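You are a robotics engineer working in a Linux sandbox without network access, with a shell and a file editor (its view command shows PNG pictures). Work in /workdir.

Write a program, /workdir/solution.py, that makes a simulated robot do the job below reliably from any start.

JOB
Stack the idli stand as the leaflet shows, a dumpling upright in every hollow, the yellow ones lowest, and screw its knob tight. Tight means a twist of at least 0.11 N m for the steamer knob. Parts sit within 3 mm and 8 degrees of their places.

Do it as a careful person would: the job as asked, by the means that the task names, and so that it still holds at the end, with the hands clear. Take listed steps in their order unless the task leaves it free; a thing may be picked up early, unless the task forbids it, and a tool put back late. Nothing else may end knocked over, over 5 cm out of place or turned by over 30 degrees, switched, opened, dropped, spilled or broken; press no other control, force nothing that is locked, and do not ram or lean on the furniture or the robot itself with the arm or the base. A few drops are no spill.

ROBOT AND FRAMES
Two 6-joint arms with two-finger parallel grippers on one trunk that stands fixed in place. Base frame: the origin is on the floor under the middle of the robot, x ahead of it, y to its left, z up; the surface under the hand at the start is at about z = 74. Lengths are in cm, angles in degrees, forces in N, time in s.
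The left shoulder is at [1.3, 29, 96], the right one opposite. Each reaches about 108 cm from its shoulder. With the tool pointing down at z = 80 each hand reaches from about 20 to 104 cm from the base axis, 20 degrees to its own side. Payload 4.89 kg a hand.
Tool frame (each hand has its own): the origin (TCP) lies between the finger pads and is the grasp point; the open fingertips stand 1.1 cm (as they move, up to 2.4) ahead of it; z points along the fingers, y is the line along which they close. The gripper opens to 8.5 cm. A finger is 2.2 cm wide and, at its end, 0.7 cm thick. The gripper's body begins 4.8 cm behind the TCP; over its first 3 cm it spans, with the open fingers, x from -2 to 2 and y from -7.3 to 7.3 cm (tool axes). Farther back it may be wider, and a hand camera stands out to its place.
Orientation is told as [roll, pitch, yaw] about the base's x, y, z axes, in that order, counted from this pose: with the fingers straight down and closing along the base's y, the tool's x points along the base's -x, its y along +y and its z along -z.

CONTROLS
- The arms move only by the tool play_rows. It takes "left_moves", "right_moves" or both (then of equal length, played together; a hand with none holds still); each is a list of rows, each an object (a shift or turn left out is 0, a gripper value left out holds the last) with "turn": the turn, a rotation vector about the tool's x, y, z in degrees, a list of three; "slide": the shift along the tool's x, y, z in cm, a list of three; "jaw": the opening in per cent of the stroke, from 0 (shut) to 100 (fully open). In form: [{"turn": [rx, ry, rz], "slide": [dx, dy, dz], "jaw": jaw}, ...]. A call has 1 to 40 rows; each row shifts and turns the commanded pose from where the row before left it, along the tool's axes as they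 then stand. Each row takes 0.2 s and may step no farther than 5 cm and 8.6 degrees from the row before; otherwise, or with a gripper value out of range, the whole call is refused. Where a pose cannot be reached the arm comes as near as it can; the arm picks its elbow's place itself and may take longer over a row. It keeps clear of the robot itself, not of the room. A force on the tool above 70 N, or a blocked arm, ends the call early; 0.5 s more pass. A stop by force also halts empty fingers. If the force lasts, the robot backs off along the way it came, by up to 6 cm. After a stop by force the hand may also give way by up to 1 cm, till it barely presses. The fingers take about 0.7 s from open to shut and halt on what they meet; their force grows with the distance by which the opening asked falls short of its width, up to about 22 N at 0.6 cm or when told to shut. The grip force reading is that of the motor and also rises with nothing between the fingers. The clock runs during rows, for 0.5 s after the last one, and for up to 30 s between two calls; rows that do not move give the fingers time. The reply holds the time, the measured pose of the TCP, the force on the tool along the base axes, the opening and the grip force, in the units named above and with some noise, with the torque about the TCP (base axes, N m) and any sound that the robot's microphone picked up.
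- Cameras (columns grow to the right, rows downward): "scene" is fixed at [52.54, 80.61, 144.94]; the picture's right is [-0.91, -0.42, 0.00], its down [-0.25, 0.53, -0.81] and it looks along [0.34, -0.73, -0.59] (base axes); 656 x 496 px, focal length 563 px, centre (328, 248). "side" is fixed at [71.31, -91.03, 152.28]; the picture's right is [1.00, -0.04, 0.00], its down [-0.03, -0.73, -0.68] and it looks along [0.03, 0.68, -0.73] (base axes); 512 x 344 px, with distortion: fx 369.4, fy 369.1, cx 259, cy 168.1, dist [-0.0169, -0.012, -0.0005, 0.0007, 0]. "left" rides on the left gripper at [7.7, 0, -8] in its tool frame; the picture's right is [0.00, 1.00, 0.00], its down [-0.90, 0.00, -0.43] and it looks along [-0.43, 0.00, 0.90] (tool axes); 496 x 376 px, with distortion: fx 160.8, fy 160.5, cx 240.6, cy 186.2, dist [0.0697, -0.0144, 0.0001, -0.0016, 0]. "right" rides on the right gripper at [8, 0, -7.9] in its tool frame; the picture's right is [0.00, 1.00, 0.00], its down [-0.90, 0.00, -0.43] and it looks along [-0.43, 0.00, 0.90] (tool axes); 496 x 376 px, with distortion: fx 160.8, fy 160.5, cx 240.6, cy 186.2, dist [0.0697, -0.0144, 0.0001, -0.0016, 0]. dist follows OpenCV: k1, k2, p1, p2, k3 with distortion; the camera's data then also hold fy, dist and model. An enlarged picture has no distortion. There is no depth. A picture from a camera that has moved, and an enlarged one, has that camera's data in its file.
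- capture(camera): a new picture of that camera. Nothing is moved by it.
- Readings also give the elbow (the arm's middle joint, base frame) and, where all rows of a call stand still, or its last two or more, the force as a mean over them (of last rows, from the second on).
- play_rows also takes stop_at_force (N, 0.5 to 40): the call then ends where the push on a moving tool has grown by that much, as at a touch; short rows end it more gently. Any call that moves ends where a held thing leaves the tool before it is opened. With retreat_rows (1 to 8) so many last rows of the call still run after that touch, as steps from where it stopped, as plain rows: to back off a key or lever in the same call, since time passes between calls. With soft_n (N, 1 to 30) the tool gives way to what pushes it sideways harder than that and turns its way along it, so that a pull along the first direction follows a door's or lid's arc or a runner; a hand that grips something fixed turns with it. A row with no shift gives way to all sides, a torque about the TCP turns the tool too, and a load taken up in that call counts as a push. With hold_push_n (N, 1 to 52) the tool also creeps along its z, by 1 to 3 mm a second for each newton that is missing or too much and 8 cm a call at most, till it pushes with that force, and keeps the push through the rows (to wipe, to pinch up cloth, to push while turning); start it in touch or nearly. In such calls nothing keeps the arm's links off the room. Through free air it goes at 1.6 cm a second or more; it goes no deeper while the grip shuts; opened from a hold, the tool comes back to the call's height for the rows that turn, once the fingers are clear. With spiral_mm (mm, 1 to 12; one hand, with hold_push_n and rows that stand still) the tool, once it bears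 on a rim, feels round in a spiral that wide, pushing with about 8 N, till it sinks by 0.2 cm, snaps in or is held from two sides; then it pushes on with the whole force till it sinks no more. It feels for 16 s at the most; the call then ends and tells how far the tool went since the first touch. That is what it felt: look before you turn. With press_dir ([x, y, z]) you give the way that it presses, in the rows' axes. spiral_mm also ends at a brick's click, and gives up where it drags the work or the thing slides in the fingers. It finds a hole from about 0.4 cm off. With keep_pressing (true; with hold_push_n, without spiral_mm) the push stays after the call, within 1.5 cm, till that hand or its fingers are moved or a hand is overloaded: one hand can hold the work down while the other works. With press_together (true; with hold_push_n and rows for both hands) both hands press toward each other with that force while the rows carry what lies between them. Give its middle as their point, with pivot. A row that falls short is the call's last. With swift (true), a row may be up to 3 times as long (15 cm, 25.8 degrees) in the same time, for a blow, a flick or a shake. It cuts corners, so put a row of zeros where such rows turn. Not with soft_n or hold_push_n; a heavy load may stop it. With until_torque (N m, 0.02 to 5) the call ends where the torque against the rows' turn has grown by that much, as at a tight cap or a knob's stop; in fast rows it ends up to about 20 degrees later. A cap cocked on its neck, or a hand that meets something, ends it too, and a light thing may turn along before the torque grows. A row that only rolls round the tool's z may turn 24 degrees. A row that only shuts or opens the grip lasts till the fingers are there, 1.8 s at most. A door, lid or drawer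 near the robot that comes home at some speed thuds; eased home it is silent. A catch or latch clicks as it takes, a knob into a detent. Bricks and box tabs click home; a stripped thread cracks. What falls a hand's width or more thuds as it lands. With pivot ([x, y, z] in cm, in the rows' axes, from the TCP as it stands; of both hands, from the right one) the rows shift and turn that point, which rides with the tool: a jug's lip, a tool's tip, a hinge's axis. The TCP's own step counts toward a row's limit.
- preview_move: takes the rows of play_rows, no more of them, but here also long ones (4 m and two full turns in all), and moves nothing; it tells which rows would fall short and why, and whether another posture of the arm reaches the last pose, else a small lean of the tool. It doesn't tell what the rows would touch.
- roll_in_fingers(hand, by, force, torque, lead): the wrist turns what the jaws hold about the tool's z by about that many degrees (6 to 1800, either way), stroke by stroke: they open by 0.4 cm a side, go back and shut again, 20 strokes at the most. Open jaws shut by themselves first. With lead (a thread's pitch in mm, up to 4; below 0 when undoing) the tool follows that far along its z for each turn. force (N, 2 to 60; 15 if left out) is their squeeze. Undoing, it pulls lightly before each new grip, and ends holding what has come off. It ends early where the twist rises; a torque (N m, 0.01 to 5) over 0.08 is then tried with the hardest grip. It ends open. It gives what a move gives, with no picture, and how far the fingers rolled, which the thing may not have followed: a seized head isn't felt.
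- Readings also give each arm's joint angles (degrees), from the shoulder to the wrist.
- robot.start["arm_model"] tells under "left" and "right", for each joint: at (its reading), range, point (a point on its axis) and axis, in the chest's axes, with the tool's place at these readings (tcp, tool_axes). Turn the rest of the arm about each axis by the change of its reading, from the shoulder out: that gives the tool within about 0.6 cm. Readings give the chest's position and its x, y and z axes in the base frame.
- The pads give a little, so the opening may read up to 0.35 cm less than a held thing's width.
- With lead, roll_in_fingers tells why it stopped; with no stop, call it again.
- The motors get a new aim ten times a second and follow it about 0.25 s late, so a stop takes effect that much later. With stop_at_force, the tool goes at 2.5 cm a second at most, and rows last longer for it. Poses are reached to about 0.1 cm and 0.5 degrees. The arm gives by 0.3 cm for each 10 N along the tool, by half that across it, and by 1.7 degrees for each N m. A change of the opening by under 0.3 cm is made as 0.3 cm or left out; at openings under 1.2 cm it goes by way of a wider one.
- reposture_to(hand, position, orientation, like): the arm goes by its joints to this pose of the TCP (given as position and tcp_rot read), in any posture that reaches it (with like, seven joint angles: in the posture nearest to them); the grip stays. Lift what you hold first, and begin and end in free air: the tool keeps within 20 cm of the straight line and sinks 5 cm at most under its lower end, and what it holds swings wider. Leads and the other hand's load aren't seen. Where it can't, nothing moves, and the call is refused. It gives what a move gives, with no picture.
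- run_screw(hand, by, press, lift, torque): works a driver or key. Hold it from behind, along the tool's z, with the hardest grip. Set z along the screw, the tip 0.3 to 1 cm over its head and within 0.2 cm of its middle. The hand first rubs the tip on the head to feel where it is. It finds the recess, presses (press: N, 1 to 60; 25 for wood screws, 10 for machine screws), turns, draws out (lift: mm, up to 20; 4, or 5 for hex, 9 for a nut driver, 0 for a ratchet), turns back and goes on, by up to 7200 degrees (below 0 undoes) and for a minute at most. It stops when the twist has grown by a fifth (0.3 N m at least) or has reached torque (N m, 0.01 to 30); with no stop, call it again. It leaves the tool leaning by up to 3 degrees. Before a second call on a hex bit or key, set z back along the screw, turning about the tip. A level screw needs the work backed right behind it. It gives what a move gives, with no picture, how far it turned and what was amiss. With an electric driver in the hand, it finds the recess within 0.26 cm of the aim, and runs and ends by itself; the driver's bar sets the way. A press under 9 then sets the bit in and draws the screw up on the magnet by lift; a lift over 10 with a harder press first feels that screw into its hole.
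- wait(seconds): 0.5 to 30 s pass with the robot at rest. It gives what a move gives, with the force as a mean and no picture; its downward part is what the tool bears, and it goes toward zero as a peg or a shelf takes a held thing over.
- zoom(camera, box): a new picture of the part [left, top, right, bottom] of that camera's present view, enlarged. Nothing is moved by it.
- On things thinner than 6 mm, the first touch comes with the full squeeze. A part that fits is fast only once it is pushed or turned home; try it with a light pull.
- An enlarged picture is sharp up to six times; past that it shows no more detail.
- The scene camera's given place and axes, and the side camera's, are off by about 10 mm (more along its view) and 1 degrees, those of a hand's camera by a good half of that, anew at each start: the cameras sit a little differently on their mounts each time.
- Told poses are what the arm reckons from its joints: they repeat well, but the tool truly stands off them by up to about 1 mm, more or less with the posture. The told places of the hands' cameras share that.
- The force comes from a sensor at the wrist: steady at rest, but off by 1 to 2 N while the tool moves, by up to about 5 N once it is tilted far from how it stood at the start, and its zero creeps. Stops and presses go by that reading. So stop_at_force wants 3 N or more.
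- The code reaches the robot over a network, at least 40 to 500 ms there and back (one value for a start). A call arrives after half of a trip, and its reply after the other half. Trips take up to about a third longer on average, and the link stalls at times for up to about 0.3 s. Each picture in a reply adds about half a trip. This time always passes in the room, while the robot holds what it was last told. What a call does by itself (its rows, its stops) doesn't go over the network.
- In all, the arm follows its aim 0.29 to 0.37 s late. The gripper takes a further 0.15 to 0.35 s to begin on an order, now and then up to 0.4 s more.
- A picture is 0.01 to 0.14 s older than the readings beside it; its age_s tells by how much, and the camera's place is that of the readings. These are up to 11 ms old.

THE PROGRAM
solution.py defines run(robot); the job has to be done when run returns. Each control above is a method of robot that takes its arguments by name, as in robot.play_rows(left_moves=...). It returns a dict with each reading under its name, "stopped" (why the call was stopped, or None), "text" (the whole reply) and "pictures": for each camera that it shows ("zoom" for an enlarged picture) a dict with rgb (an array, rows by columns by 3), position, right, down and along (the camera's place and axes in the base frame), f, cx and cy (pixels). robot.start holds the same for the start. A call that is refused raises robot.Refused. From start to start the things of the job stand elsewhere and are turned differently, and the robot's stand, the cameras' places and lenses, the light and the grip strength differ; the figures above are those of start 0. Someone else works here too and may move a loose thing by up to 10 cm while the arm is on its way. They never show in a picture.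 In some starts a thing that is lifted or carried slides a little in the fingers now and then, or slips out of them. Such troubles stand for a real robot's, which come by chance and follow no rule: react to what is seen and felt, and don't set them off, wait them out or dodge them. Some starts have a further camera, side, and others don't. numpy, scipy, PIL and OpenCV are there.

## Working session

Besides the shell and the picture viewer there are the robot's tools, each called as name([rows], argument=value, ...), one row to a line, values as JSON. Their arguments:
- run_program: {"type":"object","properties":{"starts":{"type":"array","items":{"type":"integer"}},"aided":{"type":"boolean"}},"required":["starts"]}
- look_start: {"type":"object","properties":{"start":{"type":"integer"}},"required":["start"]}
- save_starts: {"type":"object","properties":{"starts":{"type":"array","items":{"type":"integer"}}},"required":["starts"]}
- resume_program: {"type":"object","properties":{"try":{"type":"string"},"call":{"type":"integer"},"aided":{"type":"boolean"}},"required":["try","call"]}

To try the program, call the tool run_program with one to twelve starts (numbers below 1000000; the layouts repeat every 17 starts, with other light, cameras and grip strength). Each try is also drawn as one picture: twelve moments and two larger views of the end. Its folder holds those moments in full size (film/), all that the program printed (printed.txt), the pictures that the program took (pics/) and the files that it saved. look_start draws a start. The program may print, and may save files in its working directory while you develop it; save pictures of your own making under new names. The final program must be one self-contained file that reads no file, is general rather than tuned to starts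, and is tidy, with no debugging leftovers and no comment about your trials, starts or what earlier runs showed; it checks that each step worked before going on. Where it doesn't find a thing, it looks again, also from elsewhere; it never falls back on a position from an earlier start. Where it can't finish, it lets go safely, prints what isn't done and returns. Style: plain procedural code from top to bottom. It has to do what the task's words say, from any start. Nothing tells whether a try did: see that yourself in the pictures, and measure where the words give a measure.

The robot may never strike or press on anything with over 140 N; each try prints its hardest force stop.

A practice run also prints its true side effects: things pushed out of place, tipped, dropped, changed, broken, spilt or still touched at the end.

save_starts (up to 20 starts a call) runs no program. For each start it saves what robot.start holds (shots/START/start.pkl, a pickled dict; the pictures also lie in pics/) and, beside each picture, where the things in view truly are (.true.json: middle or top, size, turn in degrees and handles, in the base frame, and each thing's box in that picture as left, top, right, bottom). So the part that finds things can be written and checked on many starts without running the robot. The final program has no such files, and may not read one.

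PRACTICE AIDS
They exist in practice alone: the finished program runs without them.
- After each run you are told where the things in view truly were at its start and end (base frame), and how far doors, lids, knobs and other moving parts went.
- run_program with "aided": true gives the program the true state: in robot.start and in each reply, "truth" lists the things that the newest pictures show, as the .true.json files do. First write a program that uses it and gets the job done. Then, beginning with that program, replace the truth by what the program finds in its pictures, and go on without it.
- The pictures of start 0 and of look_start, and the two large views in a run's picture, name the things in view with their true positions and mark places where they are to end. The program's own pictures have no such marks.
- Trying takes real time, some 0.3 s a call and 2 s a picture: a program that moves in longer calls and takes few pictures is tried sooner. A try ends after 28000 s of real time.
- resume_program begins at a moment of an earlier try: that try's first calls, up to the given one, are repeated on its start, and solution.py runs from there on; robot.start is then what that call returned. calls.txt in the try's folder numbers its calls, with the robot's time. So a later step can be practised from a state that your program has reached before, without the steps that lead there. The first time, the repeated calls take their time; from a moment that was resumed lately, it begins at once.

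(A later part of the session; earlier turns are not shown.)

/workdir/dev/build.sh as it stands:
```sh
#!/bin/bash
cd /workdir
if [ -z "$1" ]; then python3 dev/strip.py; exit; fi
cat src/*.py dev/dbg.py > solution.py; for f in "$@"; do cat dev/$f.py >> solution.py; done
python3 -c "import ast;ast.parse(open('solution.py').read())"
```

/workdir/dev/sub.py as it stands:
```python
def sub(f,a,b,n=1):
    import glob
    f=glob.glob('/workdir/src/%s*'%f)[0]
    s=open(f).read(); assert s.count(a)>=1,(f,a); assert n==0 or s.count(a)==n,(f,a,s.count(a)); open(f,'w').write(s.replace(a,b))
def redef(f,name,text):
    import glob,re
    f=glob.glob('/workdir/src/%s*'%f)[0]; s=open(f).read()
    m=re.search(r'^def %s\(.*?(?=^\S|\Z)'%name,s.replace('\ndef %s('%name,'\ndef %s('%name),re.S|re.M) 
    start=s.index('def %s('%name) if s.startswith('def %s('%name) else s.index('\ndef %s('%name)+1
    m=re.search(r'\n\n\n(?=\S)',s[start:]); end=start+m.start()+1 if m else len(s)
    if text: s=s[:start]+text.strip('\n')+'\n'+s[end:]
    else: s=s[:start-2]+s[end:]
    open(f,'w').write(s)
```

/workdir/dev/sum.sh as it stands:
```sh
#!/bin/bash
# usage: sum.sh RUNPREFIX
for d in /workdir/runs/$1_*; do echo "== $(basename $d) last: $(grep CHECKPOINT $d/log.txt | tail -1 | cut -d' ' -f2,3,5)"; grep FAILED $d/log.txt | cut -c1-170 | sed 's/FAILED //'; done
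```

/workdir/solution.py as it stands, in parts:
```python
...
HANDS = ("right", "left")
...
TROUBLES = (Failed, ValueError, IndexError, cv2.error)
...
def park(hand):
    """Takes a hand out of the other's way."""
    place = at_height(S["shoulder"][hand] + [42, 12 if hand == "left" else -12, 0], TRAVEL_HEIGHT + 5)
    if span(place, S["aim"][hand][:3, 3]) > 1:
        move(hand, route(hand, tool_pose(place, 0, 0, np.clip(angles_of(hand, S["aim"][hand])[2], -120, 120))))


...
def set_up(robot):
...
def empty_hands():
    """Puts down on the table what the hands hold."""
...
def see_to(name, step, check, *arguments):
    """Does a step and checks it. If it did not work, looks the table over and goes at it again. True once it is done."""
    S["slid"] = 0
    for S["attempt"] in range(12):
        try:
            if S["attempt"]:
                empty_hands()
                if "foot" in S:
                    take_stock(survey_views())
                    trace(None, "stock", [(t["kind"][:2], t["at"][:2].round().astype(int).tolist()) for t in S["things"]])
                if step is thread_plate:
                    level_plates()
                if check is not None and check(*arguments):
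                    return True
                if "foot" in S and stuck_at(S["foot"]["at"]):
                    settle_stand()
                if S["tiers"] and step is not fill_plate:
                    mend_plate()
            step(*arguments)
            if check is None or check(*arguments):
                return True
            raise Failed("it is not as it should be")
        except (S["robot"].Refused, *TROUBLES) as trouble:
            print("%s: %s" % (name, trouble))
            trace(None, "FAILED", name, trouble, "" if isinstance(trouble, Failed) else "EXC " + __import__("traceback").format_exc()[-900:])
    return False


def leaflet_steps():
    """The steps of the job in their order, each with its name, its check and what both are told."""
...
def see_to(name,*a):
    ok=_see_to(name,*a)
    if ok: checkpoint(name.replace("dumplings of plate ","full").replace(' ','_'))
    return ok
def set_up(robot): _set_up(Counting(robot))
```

```bash
cd /workdir; dev/sum.sh 060; for d in runs/060_*; do echo $d $(grep " twist " $d/log.txt | tail -1 | cut -d' ' -f5) $(grep "knob height" $d/log.txt | tail -1 | cut -d' ' -f6-) "| plate down:" $(grep -c "plate down" $d/log.txt) "| max set:" $(grep " set " $d/log.txt | tail -4 | sed 's/.*\] \[/[/' | tr '\n' ' '); done
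```

```text
== 060_start179 last: c761 t1418 tightening
== 060_start180 last: c875 t1760 tightening
242 c566 t1056 plate 3 the left hand was stopped in row 5 (left hand): the held thing left the tool; the commanded pose is now the measured one 
== 060_start181 last: c1064 t2068 tightening
10 c58 t117 room for the stand a thing is no longer where it was seen 
243 c569 t1041 dumplings of plate 2 the right hand does not hold its part 
376 c883 t1592 dumplings of plate 3 the right hand does not hold its part 
== 060_start182 last: c804 t1553 tightening
== 060_start183 last: c843 t1598 tightening
== 060_start184 last: c754 t1528 tightening
== 060_start185 last: c793 t1714 tightening
14 c67 t145 room for the stand the right hand was stopped in row 1 (right hand): the held thing left the tool; the commanded pose is now the measured one 
== 060_start186 last: c806 t1580 tightening
== 060_start187 last: c1064 t2373 tightening
18 c74 t173 spacer 1 a thing is no longer where it was seen 
267 c629 t1334 plate 3 the left hand was stopped in row 5 (left hand): the held thing left the tool; the commanded pose is now the measured one 
363 c850 t1780 spacer 4 the right hand was stopped in row 15 (right hand): the held thing left the tool; the commanded pose is now the measured one 
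403 c952 t1979 knob the right hand was stopped in row 29 (right hand): the held thing left the tool; the commanded pose is now the measured one 
== 060_start188 last: c865 t1863 tightening
54 c145 t313 spacer 1 a thing is no longer where it was seen 
runs/060_start179 0.25 [ 0.03 -0.07 0.03] 0.76 | plate down: 6 | max set: [0.06 0.11 0. ] 0.61 True [ 0.04 -0.12 0. ] 0.52 True [-0.09 0.08 0. ] 0.59 True [0.06 0.17 0. ] 0.50 True
runs/060_start180 0.26 [ 0.01 -0.02 0.08] 0.78 | plate down: 6 | max set: [0.02 0.03 0. ] 0.57 True [-0. -0.06 0. ] 0.56 True [ 0.04 -0.02 0. ] 0.56 True [0.02 0.04 0. ] 0.65 True
runs/060_start181 0.25 [-0.04 0.1 -0.04] 0.79 | plate down: 6 | max set: [-0.11 -0.05 0. ] 0.55 True [0.04 0.08 0. ] 0.53 True [ 0.21 -0.02 0. ] 0.50 True [0.13 0.01 0. ] 0.60 True
runs/060_start182 0.26 [ 0.02 -0.05 -0.03] 0.83 | plate down: 6 | max set: [0.04 0.15 0. ] 0.60 True [-0.01 0.02 0. ] 0.63 True [ 0.01 -0.15 0. ] 0.59 True [ 0.12 -0.12 0. ] 0.45 True
runs/060_start183 0.25 [-0. 0. 0.05] 0.82 | plate down: 6 | max set: [ 0.04 -0.09 0. ] 0.51 True [-0.04 0.04 0. ] 0.51 True [ 0.05 -0.02 0. ] 0.49 True [ 0.04 -0.03 0. ] 0.60 True
runs/060_start184 0.34 [ 0. -0. -0.02] 0.83 | plate down: 6 | max set: [-0.05 0.04 0. ] 0.59 True [0.02 0.09 0. ] 0.49 True [0. 0.01 0. ] 0.59 True [-0.01 0.03 0. ] 0.55 True
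runs/060_start185 0.25 [-0.02 0.05 -0.06] 0.80 | plate down: 7 | max set: [ 0.04 -0.07 0. ] 0.51 True [0.01 0.07 0. ] 0.62 True [-0.01 0.03 0. ] 0.54 True [-0. 0.02 0. ] 0.56 True
runs/060_start186 0.23 [ 0.02 -0.03 -0. ] 0.77 | plate down: 6 | max set: [-0.02 0.01 0. ] 0.53 True [0.02 0.03 0. ] 0.51 True [0.03 0.06 0. ] 0.62 True [0.04 0.02 0. ] 0.45 True
runs/060_start187 0.25 [-0.01 0.01 0.04] 0.78 | plate down: 6 | max set: [-0.02 0.07 0. ] 0.64 True [0.04 0.13 0. ] 0.62 True [ 0.04 -0.01 0. ] 0.59 True [-0.05 0.03 0. ] 0.44 True
runs/060_start188 0.25 [-0.04 0.09 0.01] 0.77 | plate down: 7 | max set: [0. 0.07 0. ] 0.56 True [0.06 0.01 0. ] 0.55 True [ 0.01 -0.02 0. ] 0.44 True [0.08 0.08 0. ] 0.52 True
```

View /workdir/runs/060_start187/film.png

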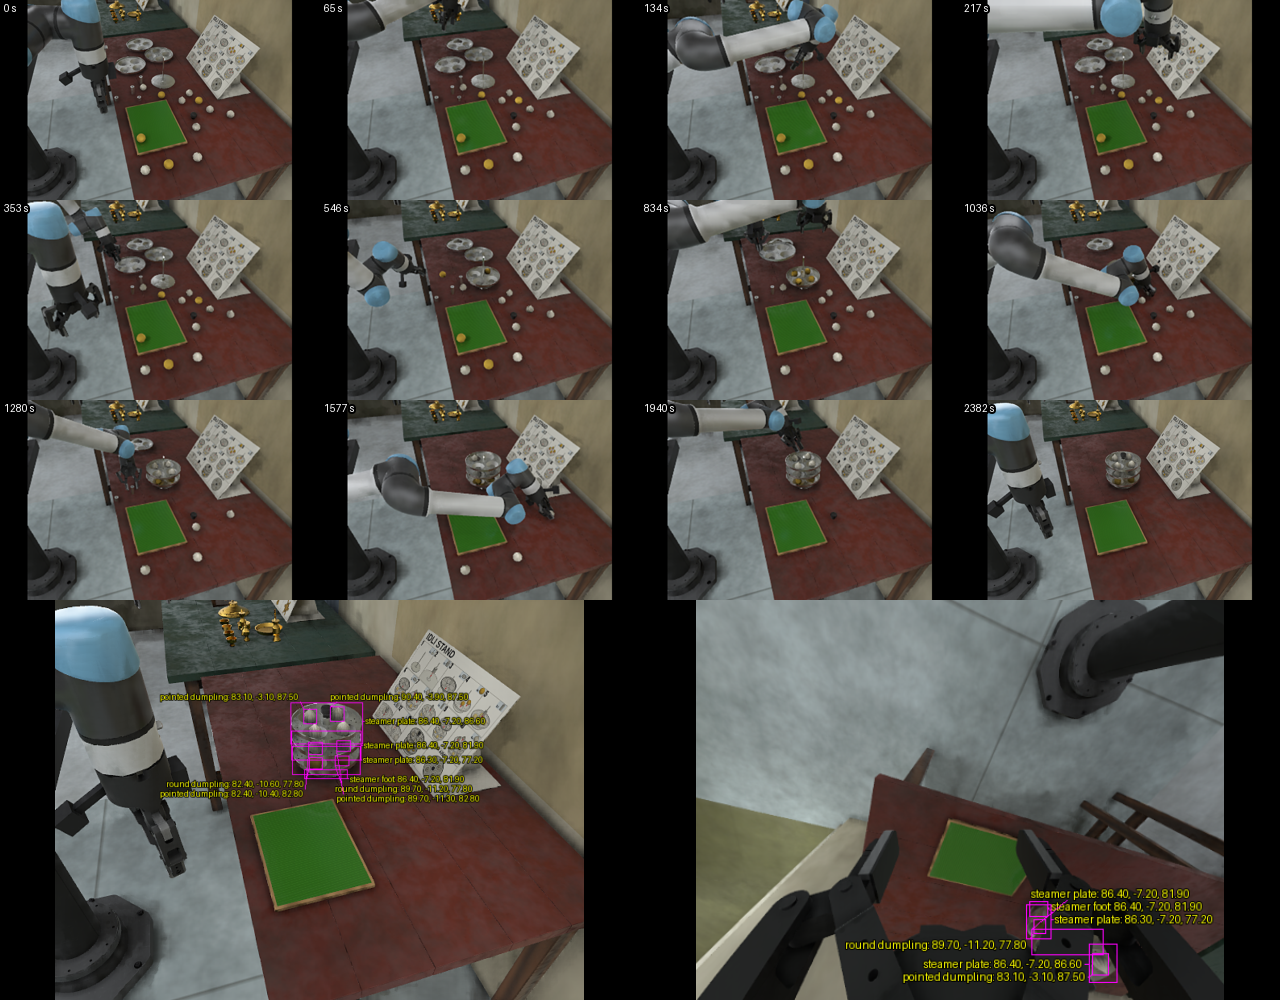

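```bash
cd /workdir; cat > /tmp/e.py <<'E'
exec(open('/workdir/dev/sub.py').read())
sub('00','''S = {}
''','''# All that the program has found out about the robot and the table in this run.
S = {}
''')
sub('95','''    for S["attempt"] in range(12):
        try:
            if S["attempt"]:
''','''    for attempt in range(12):
        S["attempt"] = attempt
        try:
            if attempt:
''')
redef('95','run','''def clear_hands():
    """Puts down what the hands still hold and takes them out of the way."""
    for _ in range(3):
        try:
            empty_hands()
            for hand in HANDS:
                park(hand)
            return
        except (S["robot"].Refused, *TROUBLES) as trouble:
            print("clearing the hands: %s" % trouble)


def run(robot):
    set_up(robot)
    steps = leaflet_steps()
    while steps and see_to(*steps[0]):
        steps.pop(0)
    clear_hands()
    if steps:
        print("Not done: " + ", ".join(step[0] for step in steps))
''')
E
python3 /tmp/e.py; dev/build.sh; grep -nE "trace|save_quiet|drift|checkpoint|__import__|pass$|open\(|pickle|truth" solution.py; grep -n "#" solution.py; tail -85 solution.py; python3 -m pyflakes solution.py 2>&1 | head
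```

```text
unused top: []
unused in take_stock ['old']
2314 lines; long: []
16:# The arms.
23:# The parts.
40:# How high above its base each small thing is gripped, how wide it is there, and where that point lies in the tool.
53:# With the tool leaning this far, its camera looks straight down on what the fingers hold.
61:# All that the program has found out about the robot and the table in this run.
69:# A picture that shows nothing of what was looked for may also leave a fit without data.
73:# ---------------------------------------------------------------- geometry
132:# ---------------------------------------------------------------- reach and clearance
283:# ---------------------------------------------------------------- motion
383:# ---------------------------------------------------------------- cameras
500:# ---------------------------------------------------------------- plates, and the cameras' true mounts
679:# ---------------------------------------------------------------- finding the things
898:# ---------------------------------------------------------------- measuring the small things
1060:# ---------------------------------------------------------------- picking up and putting down
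1464:# ---------------------------------------------------------------- the stand
1608:# ---------------------------------------------------------------- spacers
1661:# ---------------------------------------------------------------- plates
1888:# ---------------------------------------------------------------- dumplings
2134:# ---------------------------------------------------------------- the knob
2240:# ---------------------------------------------------------------- the job
            if S["twist"] > FINAL_TWIST:
                break
    let_go(hand, WIDTH["knob"] + 1.7, 4 * UP)


def knob_is_tight():
    height = knob_height() if S.get("twist", 0.0) > FINAL_TWIST else None
    return height is not None and height < 0.35


# ---------------------------------------------------------------- the job

def empty_hands():
    """Puts down on the table what the hands hold."""
    for hand in HANDS:
        note(hand, S["robot"].wait(seconds=0.5))
    for hand, held in list(S["held"].items()):
        if held["shape"] not in DUMPLINGS and not holds(hand):
            let_go(hand, opening_of(hand) + 1.0, 3 * UP)
            continue
        park(other_hand(hand))
        if held["shape"] == "plate":
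            put_plate_back(hand)
        else:
            put_down(hand, free_spots(hand, 5.0) or free_spots(hand, 3.0))


def see_to(name, step, check, *arguments):
    """Does a step and checks it. If it did not work, looks the table over and goes at it again. True once it is done."""
    S["slid"] = 0
    for attempt in range(12):
        S["attempt"] = attempt
        try:
            if attempt:
                empty_hands()
                if "foot" in S:
                    take_stock(survey_views())
                if step is thread_plate:
                    level_plates()
                if check is not None and check(*arguments):
                    return True
                if "foot" in S and stuck_at(S["foot"]["at"]):
                    settle_stand()
                if S["tiers"] and step is not fill_plate:
                    mend_plate()
            step(*arguments)
            if check is None or check(*arguments):
                return True
            raise Failed("it is not as it should be")
        except (S["robot"].Refused, *TROUBLES) as trouble:
            print("%s: %s" % (name, trouble))
    return False


def leaflet_steps():
    """The steps of the job in their order, each with its name, its check and what both are told."""
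    steps = [("finding the parts", get_bearings, None), ("room for the stand", settle_stand, None),
             ("spacer 1", thread_spacer, spacer_is_on, "short"), ("room for the plates", settle_stand, None)]
    for tier, kind in enumerate(LAYERS, 1):
        steps += [("plate %d" % tier, thread_plate, plate_is_on),
                  ("dumplings of plate %d" % tier, fill_plate, plate_is_full, kind),
                  ("spacer %d" % (tier + 1), thread_spacer, spacer_is_on, "long" if tier < len(LAYERS) else "short")]
    return steps + [("knob", start_knob, knob_is_on), ("tightening", tighten_knob, knob_is_tight)]


def clear_hands():
    """Puts down what the hands still hold and takes them out of the way."""
    for _ in range(3):
        try:
            empty_hands()
            for hand in HANDS:
                park(hand)
            return
        except (S["robot"].Refused, *TROUBLES) as trouble:
            print("clearing the hands: %s" % trouble)


def run(robot):
    set_up(robot)
    steps = leaflet_steps()
    while steps and see_to(*steps[0]):
        steps.pop(0)
    clear_hands()
    if steps:
        print("Not done: " + ", ".join(step[0] for step in steps))
python3.13: No module named pyflakes
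```

run_program(starts=[189,190,191,192,193,194,195,196,197,198])

```text
start 189: the program ran to its end; ended at 1904 s after 930 calls; force stops 0; side effects: none; picture: runs/061_start189/film.png
truly, at the start (base frame, cm): steamer foot middle [83.4, 7.8, 81.9], turned -96.0 degrees; short spacer middle [68.1, 6.9, 75.0], turned -33.0 degrees; steamer plate middle [72.0, 27.0, 75.2], turned -90.0 degrees; round dumpling middle [96.3, 4.5, 75.5], turned 10.0 degrees; round dumpling middle [90.2, -4.3, 75.5], turned 136.0 degrees; round dumpling middle [62.5, 5.1, 75.5], turned 94.0 degrees; round dumpling middle [59.4, -11.5, 75.6], turned 123.0 degrees; long spacer middle [63.4, 10.5, 76.2], turned 121.0 degrees; steamer plate middle [75.1, 47.9, 75.2], turned -78.0 degrees; pointed dumpling middle [68.7, -14.2, 76.8], turned 53.0 degrees; pointed dumpling middle [72.5, -25.9, 76.8], turned 76.0 degrees; pointed dumpling middle [91.3, -10.9, 75.8], turned 16.0 degrees; pointed dumpling middle [83.0, -31.0, 76.8], turned 73.0 degrees; long spacer middle [70.1, 2.5, 76.2], turned 93.0 degrees; steamer plate middle [105.8, 35.3, 75.2], turned -168.0 degrees; pointed dumpling middle [81.5, -42.9, 75.8], turned -131.0 degrees
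truly, at the end (base frame, cm): steamer foot middle [83.5, 7.6, 81.9], turned -98.0 degrees; short spacer middle [83.5, 7.6, 87.9], turned 12.0 degrees; steamer plate middle [83.5, 7.6, 77.2], turned -88.0 degrees; round dumpling middle [79.7, 11.1, 77.8], turned -29.0 degrees; round dumpling middle [87.2, 11.3, 77.8], turned -103.0 degrees; round dumpling middle [80.0, 3.9, 77.8], turned 107.0 degrees; round dumpling middle [87.3, 4.1, 77.8], turned 47.0 degrees; long spacer middle [83.5, 7.6, 84.4], turned 135.0 degrees; steamer plate middle [83.5, 7.6, 86.6], turned -88.0 degrees; pointed dumpling middle [79.7, 11.2, 82.8], turned -118.0 degrees; pointed dumpling middle [87.3, 4.0, 82.8], turned 44.0 degrees; pointed dumpling middle [80.1, 3.8, 82.8], turned 16.0 degrees; pointed dumpling middle [86.9, 11.4, 87.5], turned -143.0 degrees; long spacer middle [83.4, 7.6, 79.7], turned 91.0 degrees; steamer plate middle [83.5, 7.6, 81.9], turned -178.0 degrees; pointed dumpling middle [87.4, 4.1, 87.5], turned -164.0 degrees
dumplings of plate 3: the right hand does not hold its part

start 190: the program ran to its end; ended at 1646 s after 779 calls; force stops 0; side effects: none; picture: runs/061_start190/film.png
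truly, at the start (base frame, cm): steamer foot middle [91.9, -3.8, 81.9], turned 106.0 degrees; short spacer middle [85.4, -16.4, 75.0], turned 58.0 degrees; steamer plate middle [71.5, 6.8, 75.2], turned -91.0 degrees; round dumpling middle [94.6, -24.1, 75.5], turned 4.0 degrees; round dumpling middle [78.3, -10.8, 75.5], turned 134.0 degrees; round dumpling middle [72.7, -53.2, 75.5], turned 163.0 degrees; round dumpling middle [79.6, -47.8, 76.5], turned 9.0 degrees; long spacer middle [77.1, -19.7, 76.2], turned -168.0 degrees; steamer plate middle [75.8, 35.4, 75.2], turned -67.0 degrees; pointed dumpling middle [99.3, -41.3, 75.8], turned -155.0 degrees; pointed dumpling middle [74.8, -41.5, 76.8], turned 118.0 degrees; pointed dumpling middle [67.8, -33.9, 76.8], turned -59.0 degrees; pointed dumpling middle [82.5, -54.2, 75.8], turned 60.0 degrees; long spacer middle [65.3, -18.9, 76.2], turned -35.0 degrees; steamer plate middle [92.0, 19.0, 75.2], turned -50.0 degrees; pointed dumpling middle [66.0, -53.1, 75.8], turned -165.0 degrees
truly, at the end (base frame, cm): steamer foot middle [85.3, -7.1, 81.9], turned 106.0 degrees; short spacer middle [85.3, -7.1, 87.9], turned -136.0 degrees; steamer plate middle [85.2, -7.1, 77.2], turned -91.0 degrees; round dumpling middle [81.6, -3.3, 77.8], turned 25.0 degrees; round dumpling middle [88.8, -10.8, 77.8], turned 36.0 degrees; round dumpling middle [88.9, -3.5, 77.8], turned -95.0 degrees; round dumpling middle [81.5, -10.7, 77.8], turned 48.0 degrees; long spacer middle [85.3, -7.0, 79.7], turned 167.0 degrees; steamer plate middle [85.3, -7.1, 86.6], turned -91.0 degrees; pointed dumpling middle [89.0, -3.5, 87.5], turned -154.0 degrees; pointed dumpling middle [88.9, -10.8, 82.8], turned -52.0 degrees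; pointed dumpling middle [81.7, -3.3, 82.8], turned -19.0 degrees; pointed dumpling middle [81.7, -3.3, 87.5], turned 129.0 degrees; long spacer middle [85.3, -7.0, 84.4], turned -102.0 degrees; steamer plate middle [85.3, -7.1, 81.9], turned -91.0 degrees; pointed dumpling middle [88.9, -10.8, 87.5], turned 174.0 degrees

start 191: the program ran to its end; ended at 1971 s after 909 calls; force stops 0; side effects: none; picture: runs/061_start191/film.png
truly, at the start (base frame, cm): steamer foot middle [75.6, -2.1, 81.9], turned 177.0 degrees; short spacer middle [79.5, -12.0, 75.0], turned 169.0 degrees; steamer plate middle [72.0, 17.0, 75.2], turned -90.0 degrees; round dumpling middle [74.3, -46.7, 76.5], turned 13.0 degrees; round dumpling middle [89.7, -4.0, 75.5], turned 48.0 degrees; round dumpling middle [88.3, -14.6, 75.5], turned -44.0 degrees; round dumpling middle [66.0, -53.8, 75.5], turned 42.0 degrees; long spacer middle [70.5, -13.4, 76.2], turned 134.0 degrees; steamer plate middle [81.2, 42.3, 75.2], turned -63.0 degrees; pointed dumpling middle [66.8, -29.9, 76.8], turned -91.0 degrees; pointed dumpling middle [100.2, -39.4, 75.8], turned -98.0 degrees; pointed dumpling middle [78.2, -20.9, 76.8], turned -45.0 degrees; pointed dumpling middle [98.6, -32.9, 75.8], turned 73.0 degrees; long spacer middle [61.9, -11.1, 76.2], turned -33.0 degrees; steamer plate middle [92.0, 24.0, 75.2], turned -50.0 degrees; pointed dumpling middle [68.8, -50.6, 75.6], turned -28.0 degrees
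truly, at the end (base frame, cm): steamer foot middle [75.7, -2.1, 81.9], turned 176.0 degrees; short spacer middle [75.7, -2.1, 76.2], turned 61.0 degrees; steamer plate middle [75.7, -2.1, 77.2], turned -92.0 degrees; round dumpling middle [72.1, 1.7, 77.8], turned 142.0 degrees; round dumpling middle [71.9, -5.7, 77.8], turned -124.0 degrees; round dumpling middle [79.6, 1.4, 77.8], turned 175.0 degrees; round dumpling middle [79.2, -5.9, 77.8], turned 91.0 degrees; long spacer middle [75.7, -2.1, 79.7], turned 142.0 degrees; steamer plate middle [75.8, -2.1, 86.6], turned -93.0 degrees; pointed dumpling middle [72.0, -5.5, 82.8], turned -111.0 degrees; pointed dumpling middle [71.8, -5.6, 87.5], turned -80.0 degrees; pointed dumpling middle [72.3, 1.8, 82.8], turned 115.0 degrees; pointed dumpling middle [72.3, 1.7, 87.5], turned 102.0 degrees; long spacer middle [75.7, -2.1, 84.4], turned -40.0 degrees; steamer plate middle [75.7, -2.1, 81.9], turned -92.0 degrees; pointed dumpling middle [79.7, 1.3, 87.5], turned -19.0 degrees
dumplings of plate 3: the left hand does not hold its part

start 192: the program ran to its end; ended at 1734 s after 893 calls; force stops 0; side effects: none; picture: runs/061_start192/film.png
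truly, at the start (base frame, cm): steamer foot middle [73.9, -13.6, 81.9], turned -90.0 degrees; short spacer middle [92.1, 8.2, 75.0], turned 65.0 degrees; steamer plate middle [74.0, 10.7, 75.2], turned -91.0 degrees; round dumpling middle [73.8, -2.3, 75.5], turned 89.0 degrees; round dumpling middle [94.0, -28.4, 75.5], turned 169.0 degrees; round dumpling middle [89.1, -19.6, 75.5], turned -40.0 degrees; round dumpling middle [78.7, -29.7, 76.5], turned 21.0 degrees; long spacer middle [83.6, -7.6, 76.2], turned 9.0 degrees; steamer plate middle [76.6, 36.6, 75.2], turned -93.0 degrees; pointed dumpling middle [96.4, -18.0, 75.8], turned -121.0 degrees; pointed dumpling middle [85.1, -36.9, 76.0], turned -162.0 degrees; pointed dumpling middle [65.4, -44.2, 76.8], turned -123.0 degrees; pointed dumpling middle [62.7, -23.1, 76.8], turned -173.0 degrees; long spacer middle [90.3, -6.1, 76.2], turned 0.0 degrees; steamer plate middle [98.0, 27.5, 75.2], turned -88.0 degrees; pointed dumpling middle [97.0, -41.1, 75.8], turned -10.0 degrees
truly, at the end (base frame, cm): steamer foot middle [73.8, -13.6, 81.9], turned -91.0 degrees; short spacer middle [73.8, -13.6, 87.9], turned 54.0 degrees; steamer plate middle [73.9, -13.6, 77.2], turned -92.0 degrees; round dumpling middle [70.5, -9.7, 77.8], turned 90.0 degrees; round dumpling middle [77.7, -10.0, 77.8], turned 8.0 degrees; round dumpling middle [77.4, -17.3, 77.8], turned -42.0 degrees; round dumpling middle [70.0, -17.0, 77.8], turned 30.0 degrees; long spacer middle [73.9, -13.5, 84.4], turned 74.0 degrees; steamer plate middle [73.8, -13.5, 86.6], turned -93.0 degrees; pointed dumpling middle [70.2, -17.0, 82.8], turned -94.0 degrees; pointed dumpling middle [70.5, -9.7, 82.8], turned -78.0 degrees;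 pointed dumpling middle [70.4, -9.6, 87.5], turned 26.0 degrees; pointed dumpling middle [77.9, -10.2, 82.8], turned 145.0 degrees; long spacer middle [73.9, -13.6, 79.7], turned -5.0 degrees; steamer plate middle [73.9, -13.6, 81.9], turned -93.0 degrees; pointed dumpling middle [77.4, -17.3, 87.5], turned 9.0 degrees
knob: the left hand was stopped in row 21 (left hand): the held thing left the tool; the commanded pose is now the measured one

start 193: the program ran to its end; ended at 1661 s after 898 calls; force stops 0; side effects: none; picture: runs/061_start193/film.png
truly, at the start (base frame, cm): steamer foot middle [96.7, -11.8, 81.9], turned 169.0 degrees; short spacer middle [84.4, -3.5, 75.0], turned 81.0 degrees; steamer plate middle [72.0, 7.0, 75.2], turned -90.0 degrees; round dumpling middle [72.7, -22.2, 75.5], turned -135.0 degrees; round dumpling middle [73.3, -67.1, 75.5], turned -49.0 degrees; round dumpling middle [94.9, -33.5, 75.5], turned -180.0 degrees; round dumpling middle [89.6, -25.1, 75.5], turned 123.0 degrees; long spacer middle [63.9, -6.4, 76.2], turned 174.0 degrees; steamer plate middle [76.7, 29.4, 75.2], turned -75.0 degrees; pointed dumpling middle [68.6, -43.7, 76.8], turned 60.0 degrees; pointed dumpling middle [70.2, -15.8, 75.8], turned -77.0 degrees; pointed dumpling middle [96.0, -56.8, 75.8], turned 98.0 degrees; pointed dumpling middle [82.5, -59.8, 75.8], turned -38.0 degrees; long spacer middle [64.5, -22.3, 76.2], turned 97.0 degrees; steamer plate middle [92.0, 14.0, 75.2], turned -50.0 degrees; pointed dumpling middle [77.4, -16.2, 75.8], turned 82.0 degrees
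truly, at the end (base frame, cm): steamer foot middle [85.8, -7.8, 81.9], turned 165.0 degrees; short spacer middle [85.8, -7.8, 76.2], turned 81.0 degrees; steamer plate middle [85.8, -7.8, 77.2], turned -94.0 degrees; round dumpling middle [81.8, -11.2, 77.8], turned -177.0 degrees; round dumpling middle [89.2, -11.6, 77.8], turned -52.0 degrees; round dumpling middle [82.4, -3.8, 77.8], turned -3.0 degrees; round dumpling middle [89.8, -4.5, 77.8], turned 108.0 degrees; long spacer middle [85.7, -7.8, 79.7], turned 87.0 degrees; steamer plate middle [85.8, -7.8, 86.6], turned -94.0 degrees; pointed dumpling middle [89.8, -4.5, 87.5], turned 117.0 degrees; pointed dumpling middle [81.8, -11.1, 82.8], turned -42.0 degrees; pointed dumpling middle [82.5, -3.9, 87.5], turned 136.0 degrees; pointed dumpling middle [89.2, -11.7, 87.5], turned 167.0 degrees; long spacer middle [85.8, -7.8, 84.4], turned 15.0 degrees; steamer plate middle [85.8, -7.7, 81.9], turned -94.0 degrees; pointed dumpling middle [89.6, -4.3, 82.8], turned -113.0 degrees

start 194: the program ran to its end; ended at 1798 s after 853 calls; force stops 0; side effects: none; picture: runs/061_start194/film.png
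truly, at the start (base frame, cm): steamer foot middle [73.5, -3.5, 81.9], turned 4.0 degrees; short spacer middle [61.3, -10.4, 75.0], turned 21.0 degrees; steamer plate middle [71.4, 16.4, 75.2], turned -91.0 degrees; round dumpling middle [60.7, -26.4, 75.6], turned 84.0 degrees; round dumpling middle [97.6, -10.8, 75.5], turned -31.0 degrees; round dumpling middle [90.3, -40.1, 75.5], turned 0.0 degrees; round dumpling middle [78.9, -54.9, 75.5], turned -140.0 degrees; long spacer middle [86.8, -2.9, 76.2], turned -67.0 degrees; steamer plate middle [78.3, 40.4, 75.2], turned -38.0 degrees; pointed dumpling middle [87.9, -10.2, 75.8], turned 35.0 degrees; pointed dumpling middle [79.0, -26.5, 76.8], turned 36.0 degrees; pointed dumpling middle [85.7, -46.6, 75.8], turned -34.0 degrees; pointed dumpling middle [70.7, -35.0, 76.8], turned -174.0 degrees; long spacer middle [62.4, -2.6, 76.2], turned -129.0 degrees; steamer plate middle [92.0, 24.0, 75.2], turned -50.0 degrees; pointed dumpling middle [94.8, -34.2, 75.8], turned 150.0 degrees
truly, at the end (base frame, cm): steamer foot middle [73.4, -3.5, 81.9], turned 4.0 degrees; short spacer middle [73.4, -3.5, 76.2], turned -19.0 degrees; steamer plate middle [73.4, -3.4, 77.2], turned -91.0 degrees; round dumpling middle [69.7, -6.9, 77.8], turned -92.0 degrees; round dumpling middle [77.3, 0.3, 77.8], turned -159.0 degrees; round dumpling middle [69.8, 0.3, 77.8], turned -150.0 degrees; round dumpling middle [77.0, -7.3, 77.8], turned -110.0 degrees; long spacer middle [73.5, -3.5, 79.7], turned -65.0 degrees; steamer plate middle [73.4, -3.4, 86.6], turned -2.0 degrees; pointed dumpling middle [77.3, 0.2, 82.8], turned -106.0 degrees; pointed dumpling middle [69.9, 0.4, 82.8], turned -163.0 degrees; pointed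 dumpling middle [69.9, 0.4, 87.5], turned 136.0 degrees; pointed dumpling middle [76.9, -7.3, 82.8], turned 115.0 degrees; long spacer middle [73.5, -3.5, 84.4], turned -7.0 degrees; steamer plate middle [73.4, -3.4, 81.9], turned -92.0 degrees; pointed dumpling middle [77.3, 0.0, 87.5], turned 157.0 degrees
dumplings of plate 1: the left hand does not hold its part

start 195: the program ran to its end; ended at 1455 s after 769 calls; force stops 0; side effects: none; picture: runs/061_start195/film.png
truly, at the start (base frame, cm): steamer foot middle [81.9, -1.8, 81.9], turned -87.0 degrees; short spacer middle [59.1, 9.9, 75.0], turned -84.0 degrees; steamer plate middle [72.0, 17.0, 75.2], turned -90.0 degrees; round dumpling middle [70.0, -26.0, 76.5], turned 34.0 degrees; round dumpling middle [66.4, -0.1, 75.5], turned 129.0 degrees; round dumpling middle [80.1, -30.6, 76.5], turned -167.0 degrees; round dumpling middle [71.3, -15.1, 75.5], turned 39.0 degrees; long spacer middle [85.8, -12.1, 76.2], turned -86.0 degrees; steamer plate middle [81.7, 42.9, 75.2], turned -43.0 degrees; pointed dumpling middle [65.2, -43.2, 76.8], turned 128.0 degrees; pointed dumpling middle [96.2, -30.7, 75.8], turned -85.0 degrees; pointed dumpling middle [91.4, -24.7, 75.8], turned -167.0 degrees; pointed dumpling middle [63.5, -15.3, 75.8], turned -32.0 degrees; long spacer middle [95.1, -2.9, 76.2], turned -179.0 degrees; steamer plate middle [92.0, 24.0, 75.2], turned -50.0 degrees; pointed dumpling middle [92.8, -14.9, 75.8], turned 157.0 degrees
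truly, at the end (base frame, cm): steamer foot middle [81.8, -1.9, 81.9], turned -88.0 degrees; short spacer middle [81.8, -1.9, 87.9], turned -16.0 degrees; steamer plate middle [81.8, -1.8, 77.2], turned -91.0 degrees; round dumpling middle [78.2, 2.0, 77.8], turned 83.0 degrees; round dumpling middle [85.6, 1.9, 77.8], turned 107.0 degrees; round dumpling middle [85.4, -5.5, 77.8], turned 20.0 degrees; round dumpling middle [78.1, -5.4, 77.8], turned 48.0 degrees; long spacer middle [81.8, -1.9, 79.7], turned 1.0 degrees; steamer plate middle [81.9, -1.9, 86.6], turned -2.0 degrees; pointed dumpling middle [78.1, -5.4, 87.5], turned -142.0 degrees; pointed dumpling middle [85.3, -5.6, 82.8], turned -65.0 degrees; pointed dumpling middle [78.3, 1.9, 82.8], turned -148.0 degrees; pointed dumpling middle [78.1, -5.5, 82.8], turned -43.0 degrees; long spacer middle [81.8, -1.9, 84.4], turned -163.0 degrees; steamer plate middle [81.8, -1.9, 81.9], turned -92.0 degrees; pointed dumpling middle [85.6, 1.7, 82.8], turned 56.0 degrees

start 196: the program ran to its end; ended at 2444 s after 1212 calls; force stops 0; side effects: none; picture: runs/061_start196/film.png
truly, at the start (base frame, cm): steamer foot middle [72.4, -12.2, 81.9], turned -83.0 degrees; short spacer middle [62.3, -2.5, 75.0], turned -16.0 degrees; steamer plate middle [72.0, 12.0, 75.2], turned -90.0 degrees; round dumpling middle [99.5, -26.6, 75.5], turned -15.0 degrees; round dumpling middle [81.1, -40.0, 76.5], turned 163.0 degrees; round dumpling middle [98.7, -2.6, 75.5], turned 64.0 degrees; round dumpling middle [89.9, -0.2, 75.5], turned 133.0 degrees; long spacer middle [60.3, -14.5, 76.2], turned -84.0 degrees; steamer plate middle [78.5, 38.1, 75.2], turned -67.0 degrees;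 pointed dumpling middle [85.0, -17.1, 75.8], turned -52.0 degrees; pointed dumpling middle [68.3, -55.6, 75.8], turned -49.0 degrees; pointed dumpling middle [61.9, -40.1, 76.8], turned -15.0 degrees; pointed dumpling middle [71.1, -46.3, 76.8], turned -35.0 degrees; long spacer middle [100.9, -13.8, 76.2], turned -106.0 degrees; steamer plate middle [92.0, 19.0, 75.2], turned -50.0 degrees; pointed dumpling middle [95.5, -32.7, 75.8], turned 6.0 degrees
truly, at the end (base frame, cm): steamer foot middle [71.7, -11.6, 81.9], turned -84.0 degrees; short spacer middle [71.7, -11.6, 76.2], turned -52.0 degrees; steamer plate middle [71.6, -11.6, 77.2], turned -91.0 degrees; round dumpling middle [75.2, -15.3, 77.8], turned -175.0 degrees; round dumpling middle [68.0, -7.8, 77.8], turned -169.0 degrees; round dumpling middle [67.9, -15.3, 77.8], turned 60.0 degrees; round dumpling middle [75.4, -7.9, 77.8], turned -28.0 degrees; long spacer middle [60.8, -9.7, 74.9], turned -160.0 degrees; steamer plate middle [78.5, 38.1, 75.2], turned -67.0 degrees; pointed dumpling middle [75.5, -8.0, 82.8], turned 6.0 degrees; pointed dumpling middle [68.3, -55.6, 75.8], turned -49.0 degrees; pointed dumpling middle [68.1, -7.8, 82.8], turned 125.0 degrees; pointed dumpling middle [71.1, -46.3, 76.8], turned -35.0 degrees; long spacer middle [71.6, -11.7, 79.7], turned -87.0 degrees; steamer plate middle [71.7, -11.6, 81.9], turned -92.0 degrees; pointed dumpling middle [75.2, -15.4, 82.8], turned -155.0 degrees
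spacer 1: the right hand was stopped in row 16 (right hand): the held thing left the tool; the commanded pose is now the measured one
spacer 2: the right hand was stopped in row 6 (right hand): the held thing left the tool; the commanded pose is now the measured one
spacer 3: there is no room to grip a long spacer
spacer 3: there is no room to grip a long spacer
spacer 3: there is no room to grip a long spacer
spacer 3: there is no room to grip a long spacer
spacer 3: there is no room to grip a long spacer
spacer 3: there is no room to grip a long spacer
spacer 3: there is no room to grip a long spacer
spacer 3: there is no room to grip a long spacer
spacer 3: there is no room to grip a long spacer
spacer 3: there is no room to grip a long spacer
spacer 3: there is no room to grip a long spacer
spacer 3: there is no room to grip a long spacer
Not done: spacer 3, plate 3, dumplings of plate 3, spacer 4, knob, tightening

start 197: the program ran to its end; ended at 1877 s after 968 calls; force stops 0; side effects: none; picture: runs/061_start197/film.png
truly, at the start (base frame, cm): steamer foot middle [76.6, -7.0, 81.9], turned 100.0 degrees; short spacer middle [89.6, -6.3, 75.0], turned -145.0 degrees; steamer plate middle [72.0, 12.0, 75.2], turned -90.0 degrees; round dumpling middle [73.5, -48.8, 76.5], turned -137.0 degrees; round dumpling middle [91.9, -43.2, 75.5], turned 175.0 degrees; round dumpling middle [87.6, -35.8, 75.5], turned -86.0 degrees; round dumpling middle [62.2, -40.0, 76.5], turned 25.0 degrees; long spacer middle [64.8, -6.4, 76.2], turned 167.0 degrees; steamer plate middle [77.5, 37.2, 75.2], turned -46.0 degrees; pointed dumpling middle [87.0, -28.4, 75.8], turned -98.0 degrees; pointed dumpling middle [79.9, -55.5, 75.8], turned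 90.0 degrees; pointed dumpling middle [101.0, -43.0, 75.8], turned 50.0 degrees; pointed dumpling middle [78.1, -18.2, 75.3], turned 9.0 degrees; long spacer middle [86.8, -45.5, 76.2], turned 140.0 degrees; steamer plate middle [92.5, 20.5, 75.2], turned -52.0 degrees; pointed dumpling middle [101.3, -13.3, 75.8], turned 165.0 degrees
truly, at the end (base frame, cm): steamer foot middle [76.2, -7.1, 81.9], turned 99.0 degrees; short spacer middle [76.3, -7.2, 76.2], turned -138.0 degrees; steamer plate middle [76.2, -7.1, 77.2], turned -93.0 degrees; round dumpling middle [79.7, -10.9, 77.8], turned 71.0 degrees; round dumpling middle [72.8, -3.2, 77.8], turned -157.0 degrees; round dumpling middle [80.2, -3.6, 77.8], turned -169.0 degrees; round dumpling middle [72.3, -10.4, 77.8], turned 82.0 degrees; long spacer middle [76.2, -7.1, 79.7], turned 155.0 degrees; steamer plate middle [76.1, -7.1, 86.6], turned -4.0 degrees; pointed dumpling middle [72.8, -3.2, 82.8], turned -79.0 degrees; pointed dumpling middle [80.1, -3.7, 87.5], turned 138.0 degrees; pointed dumpling middle [79.4, -11.0, 87.5], turned -161.0 degrees; pointed dumpling middle [79.6, -11.2, 82.8], turned 110.0 degrees; long spacer middle [76.2, -7.1, 84.4], turned 177.0 degrees; steamer plate middle [76.2, -7.2, 81.9], turned -94.0 degrees; pointed dumpling middle [72.2, -10.5, 82.8], turned 165.0 degrees
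room for the stand: a thing is no longer where it was seen
dumplings of plate 2: the left hand does not hold its part
dumplings of plate 2: the left hand does not hold its part

start 198: the program ran to its end; ended at 1657 s after 819 calls; force stops 0; side effects: none; picture: runs/061_start198/film.png
truly, at the start (base frame, cm): steamer foot middle [94.5, -24.6, 81.9], turned -114.0 degrees; short spacer middle [59.5, -1.0, 75.0], turned -1.0 degrees; steamer plate middle [74.0, 9.3, 75.2], turned -10.0 degrees; round dumpling middle [80.6, -29.9, 76.5], turned 6.0 degrees; round dumpling middle [64.4, -31.8, 76.5], turned -31.0 degrees; round dumpling middle [94.0, -1.7, 75.5], turned 169.0 degrees; round dumpling middle [62.8, -50.1, 75.5], turned -143.0 degrees; long spacer middle [65.1, -5.7, 76.2], turned 120.0 degrees; steamer plate middle [72.1, 35.6, 75.2], turned -90.0 degrees; pointed dumpling middle [75.1, -31.2, 76.8], turned 106.0 degrees; pointed dumpling middle [79.1, -37.6, 76.8], turned 23.0 degrees; pointed dumpling middle [69.8, -15.2, 76.0], turned -156.0 degrees; pointed dumpling middle [75.5, -54.5, 75.8], turned 166.0 degrees; long spacer middle [63.4, -11.2, 76.2], turned -95.0 degrees; steamer plate middle [106.7, 31.0, 75.2], turned -26.0 degrees; pointed dumpling middle [91.4, -47.9, 75.8], turned -64.0 degrees
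truly, at the end (base frame, cm): steamer foot middle [84.7, -11.6, 81.9], turned -112.0 degrees; short spacer middle [84.7, -11.6, 76.2], turned 45.0 degrees; steamer plate middle [84.7, -11.7, 77.2], turned -40.0 degrees; round dumpling middle [85.0, -16.9, 77.8], turned -115.0 degrees; round dumpling middle [79.5, -12.0, 77.8], turned -111.0 degrees; round dumpling middle [84.3, -6.5, 77.8], turned 168.0 degrees; round dumpling middle [89.8, -11.2, 77.8], turned 56.0 degrees; long spacer middle [84.7, -11.7, 79.7], turned 47.0 degrees; steamer plate middle [84.7, -11.7, 86.6], turned -131.0 degrees; pointed dumpling middle [79.6, -12.1, 82.8], turned 136.0 degrees; pointed dumpling middle [90.0, -11.2, 82.8], turned -135.0 degrees; pointed dumpling middle [85.1, -16.9, 82.8], turned -169.0 degrees; pointed dumpling middle [89.7, -11.3, 87.5], turned 15.0 degrees; long spacer middle [84.7, -11.7, 84.4], turned 160.0 degrees; steamer plate middle [84.7, -11.7, 81.9], turned -41.0 degrees; pointed dumpling middle [79.5, -12.0, 87.5], turned -85.0 degrees
```

View /workdir/runs/061_start196/film.png

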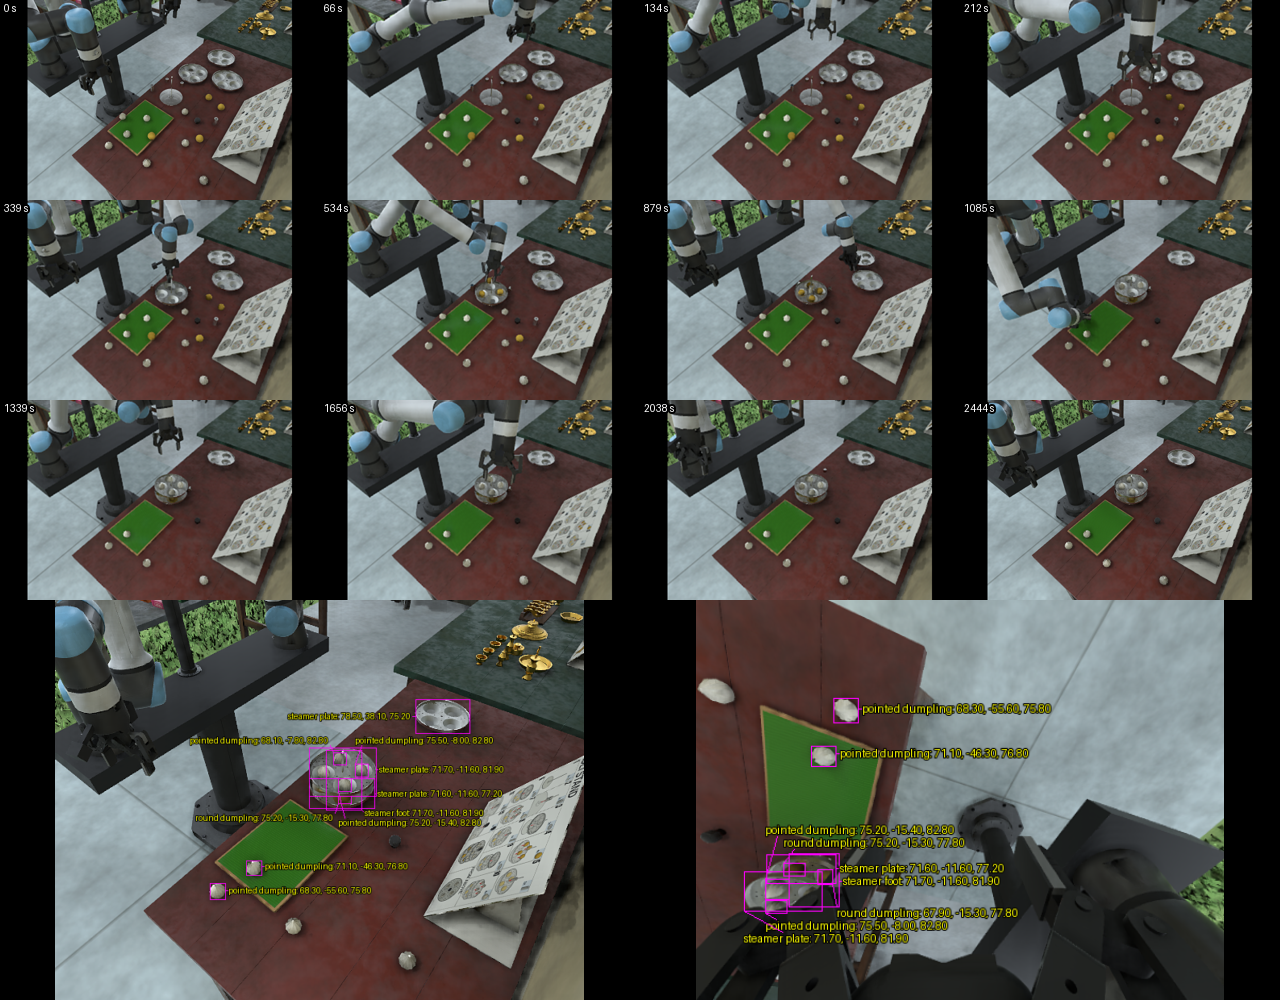

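```bash
cd /workdir; ls runs/061_start196 runs/061_start196/pics | head -30; ls runs/061_start196/pics | wc -l; grep -n -i "left the tool" runs/061_start196/calls.txt | cut -c1-200; sed -n 1,3p runs/061_start196/calls.txt | cut -c1-200
```

```text
runs/061_start196:
calls.txt
film
film.png
pics
printed.txt
solution.py

runs/061_start196/pics:
000_left.json
000_left.png
000_right.json
000_right.png
000_scene.json
000_scene.png
000_side.json
000_side.png
003_zoom.json
003_zoom.png
006_zoom.json
006_zoom.png
008_zoom.json
008_zoom.png
011_zoom.json
011_zoom.png
015_zoom.json
015_zoom.png
017_zoom.json
017_zoom.png
020_zoom.json
1066
1 1.9 s play_rows
2 4.4 s play_rows
3 4.8 s zoom
```

```bash
cd /workdir; cp solution.py /tmp/clean_061.py; dev/build.sh full
```

```text
(no output)
```

run_program(starts=[196])

```text
start 196: the program ran to its end; ended at 1853 s after 827 calls; force stops 0; side effects: none; picture: runs/062_start196/film.png
truly, at the start (base frame, cm): steamer foot middle [72.4, -12.2, 81.9], turned -83.0 degrees; short spacer middle [62.3, -2.5, 75.0], turned -16.0 degrees; steamer plate middle [72.0, 12.0, 75.2], turned -90.0 degrees; round dumpling middle [99.5, -26.6, 75.5], turned -15.0 degrees; round dumpling middle [81.1, -40.0, 76.5], turned 163.0 degrees; round dumpling middle [98.7, -2.6, 75.5], turned 64.0 degrees; round dumpling middle [89.9, -0.2, 75.5], turned 133.0 degrees; long spacer middle [60.3, -14.5, 76.2], turned -84.0 degrees; steamer plate middle [78.5, 38.1, 75.2], turned -67.0 degrees; pointed dumpling middle [85.0, -17.1, 75.8], turned -52.0 degrees; pointed dumpling middle [68.3, -55.6, 75.8], turned -49.0 degrees; pointed dumpling middle [61.9, -40.1, 76.8], turned -15.0 degrees; pointed dumpling middle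 [71.1, -46.3, 76.8], turned -35.0 degrees; long spacer middle [100.9, -13.8, 76.2], turned -106.0 degrees; steamer plate middle [92.0, 19.0, 75.2], turned -50.0 degrees; pointed dumpling middle [95.5, -32.7, 75.8], turned 6.0 degrees
truly, at the end (base frame, cm): steamer foot middle [72.2, -12.1, 81.9], turned -83.0 degrees; short spacer middle [72.1, -12.1, 87.9], turned 5.0 degrees; steamer plate middle [72.1, -12.1, 77.2], turned -91.0 degrees; round dumpling middle [75.7, -15.9, 77.8], turned 155.0 degrees; round dumpling middle [68.6, -8.3, 77.8], turned -170.0 degrees; round dumpling middle [68.4, -15.7, 77.8], turned 61.0 degrees; round dumpling middle [75.9, -8.5, 77.8], turned -29.0 degrees; long spacer middle [72.2, -12.1, 79.7], turned -101.0 degrees; steamer plate middle [72.1, -12.1, 86.6], turned -93.0 degrees; pointed dumpling middle [76.1, -8.5, 82.8], turned -5.0 degrees; pointed dumpling middle [68.3, -15.5, 87.5], turned 43.0 degrees; pointed dumpling middle [68.7, -8.1, 82.8], turned 94.0 degrees; pointed dumpling middle [68.5, -8.1, 87.5], turned -7.0 degrees; long spacer middle [72.2, -12.1, 84.4], turned -98.0 degrees; steamer plate middle [72.2, -12.0, 81.9], turned -94.0 degrees; pointed dumpling middle [75.5, -15.9, 82.8], turned -166.0 degrees
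spacer 3: the right hand was stopped in row 6 (right hand): the held thing left the tool; the commanded pose is now the measured one
```

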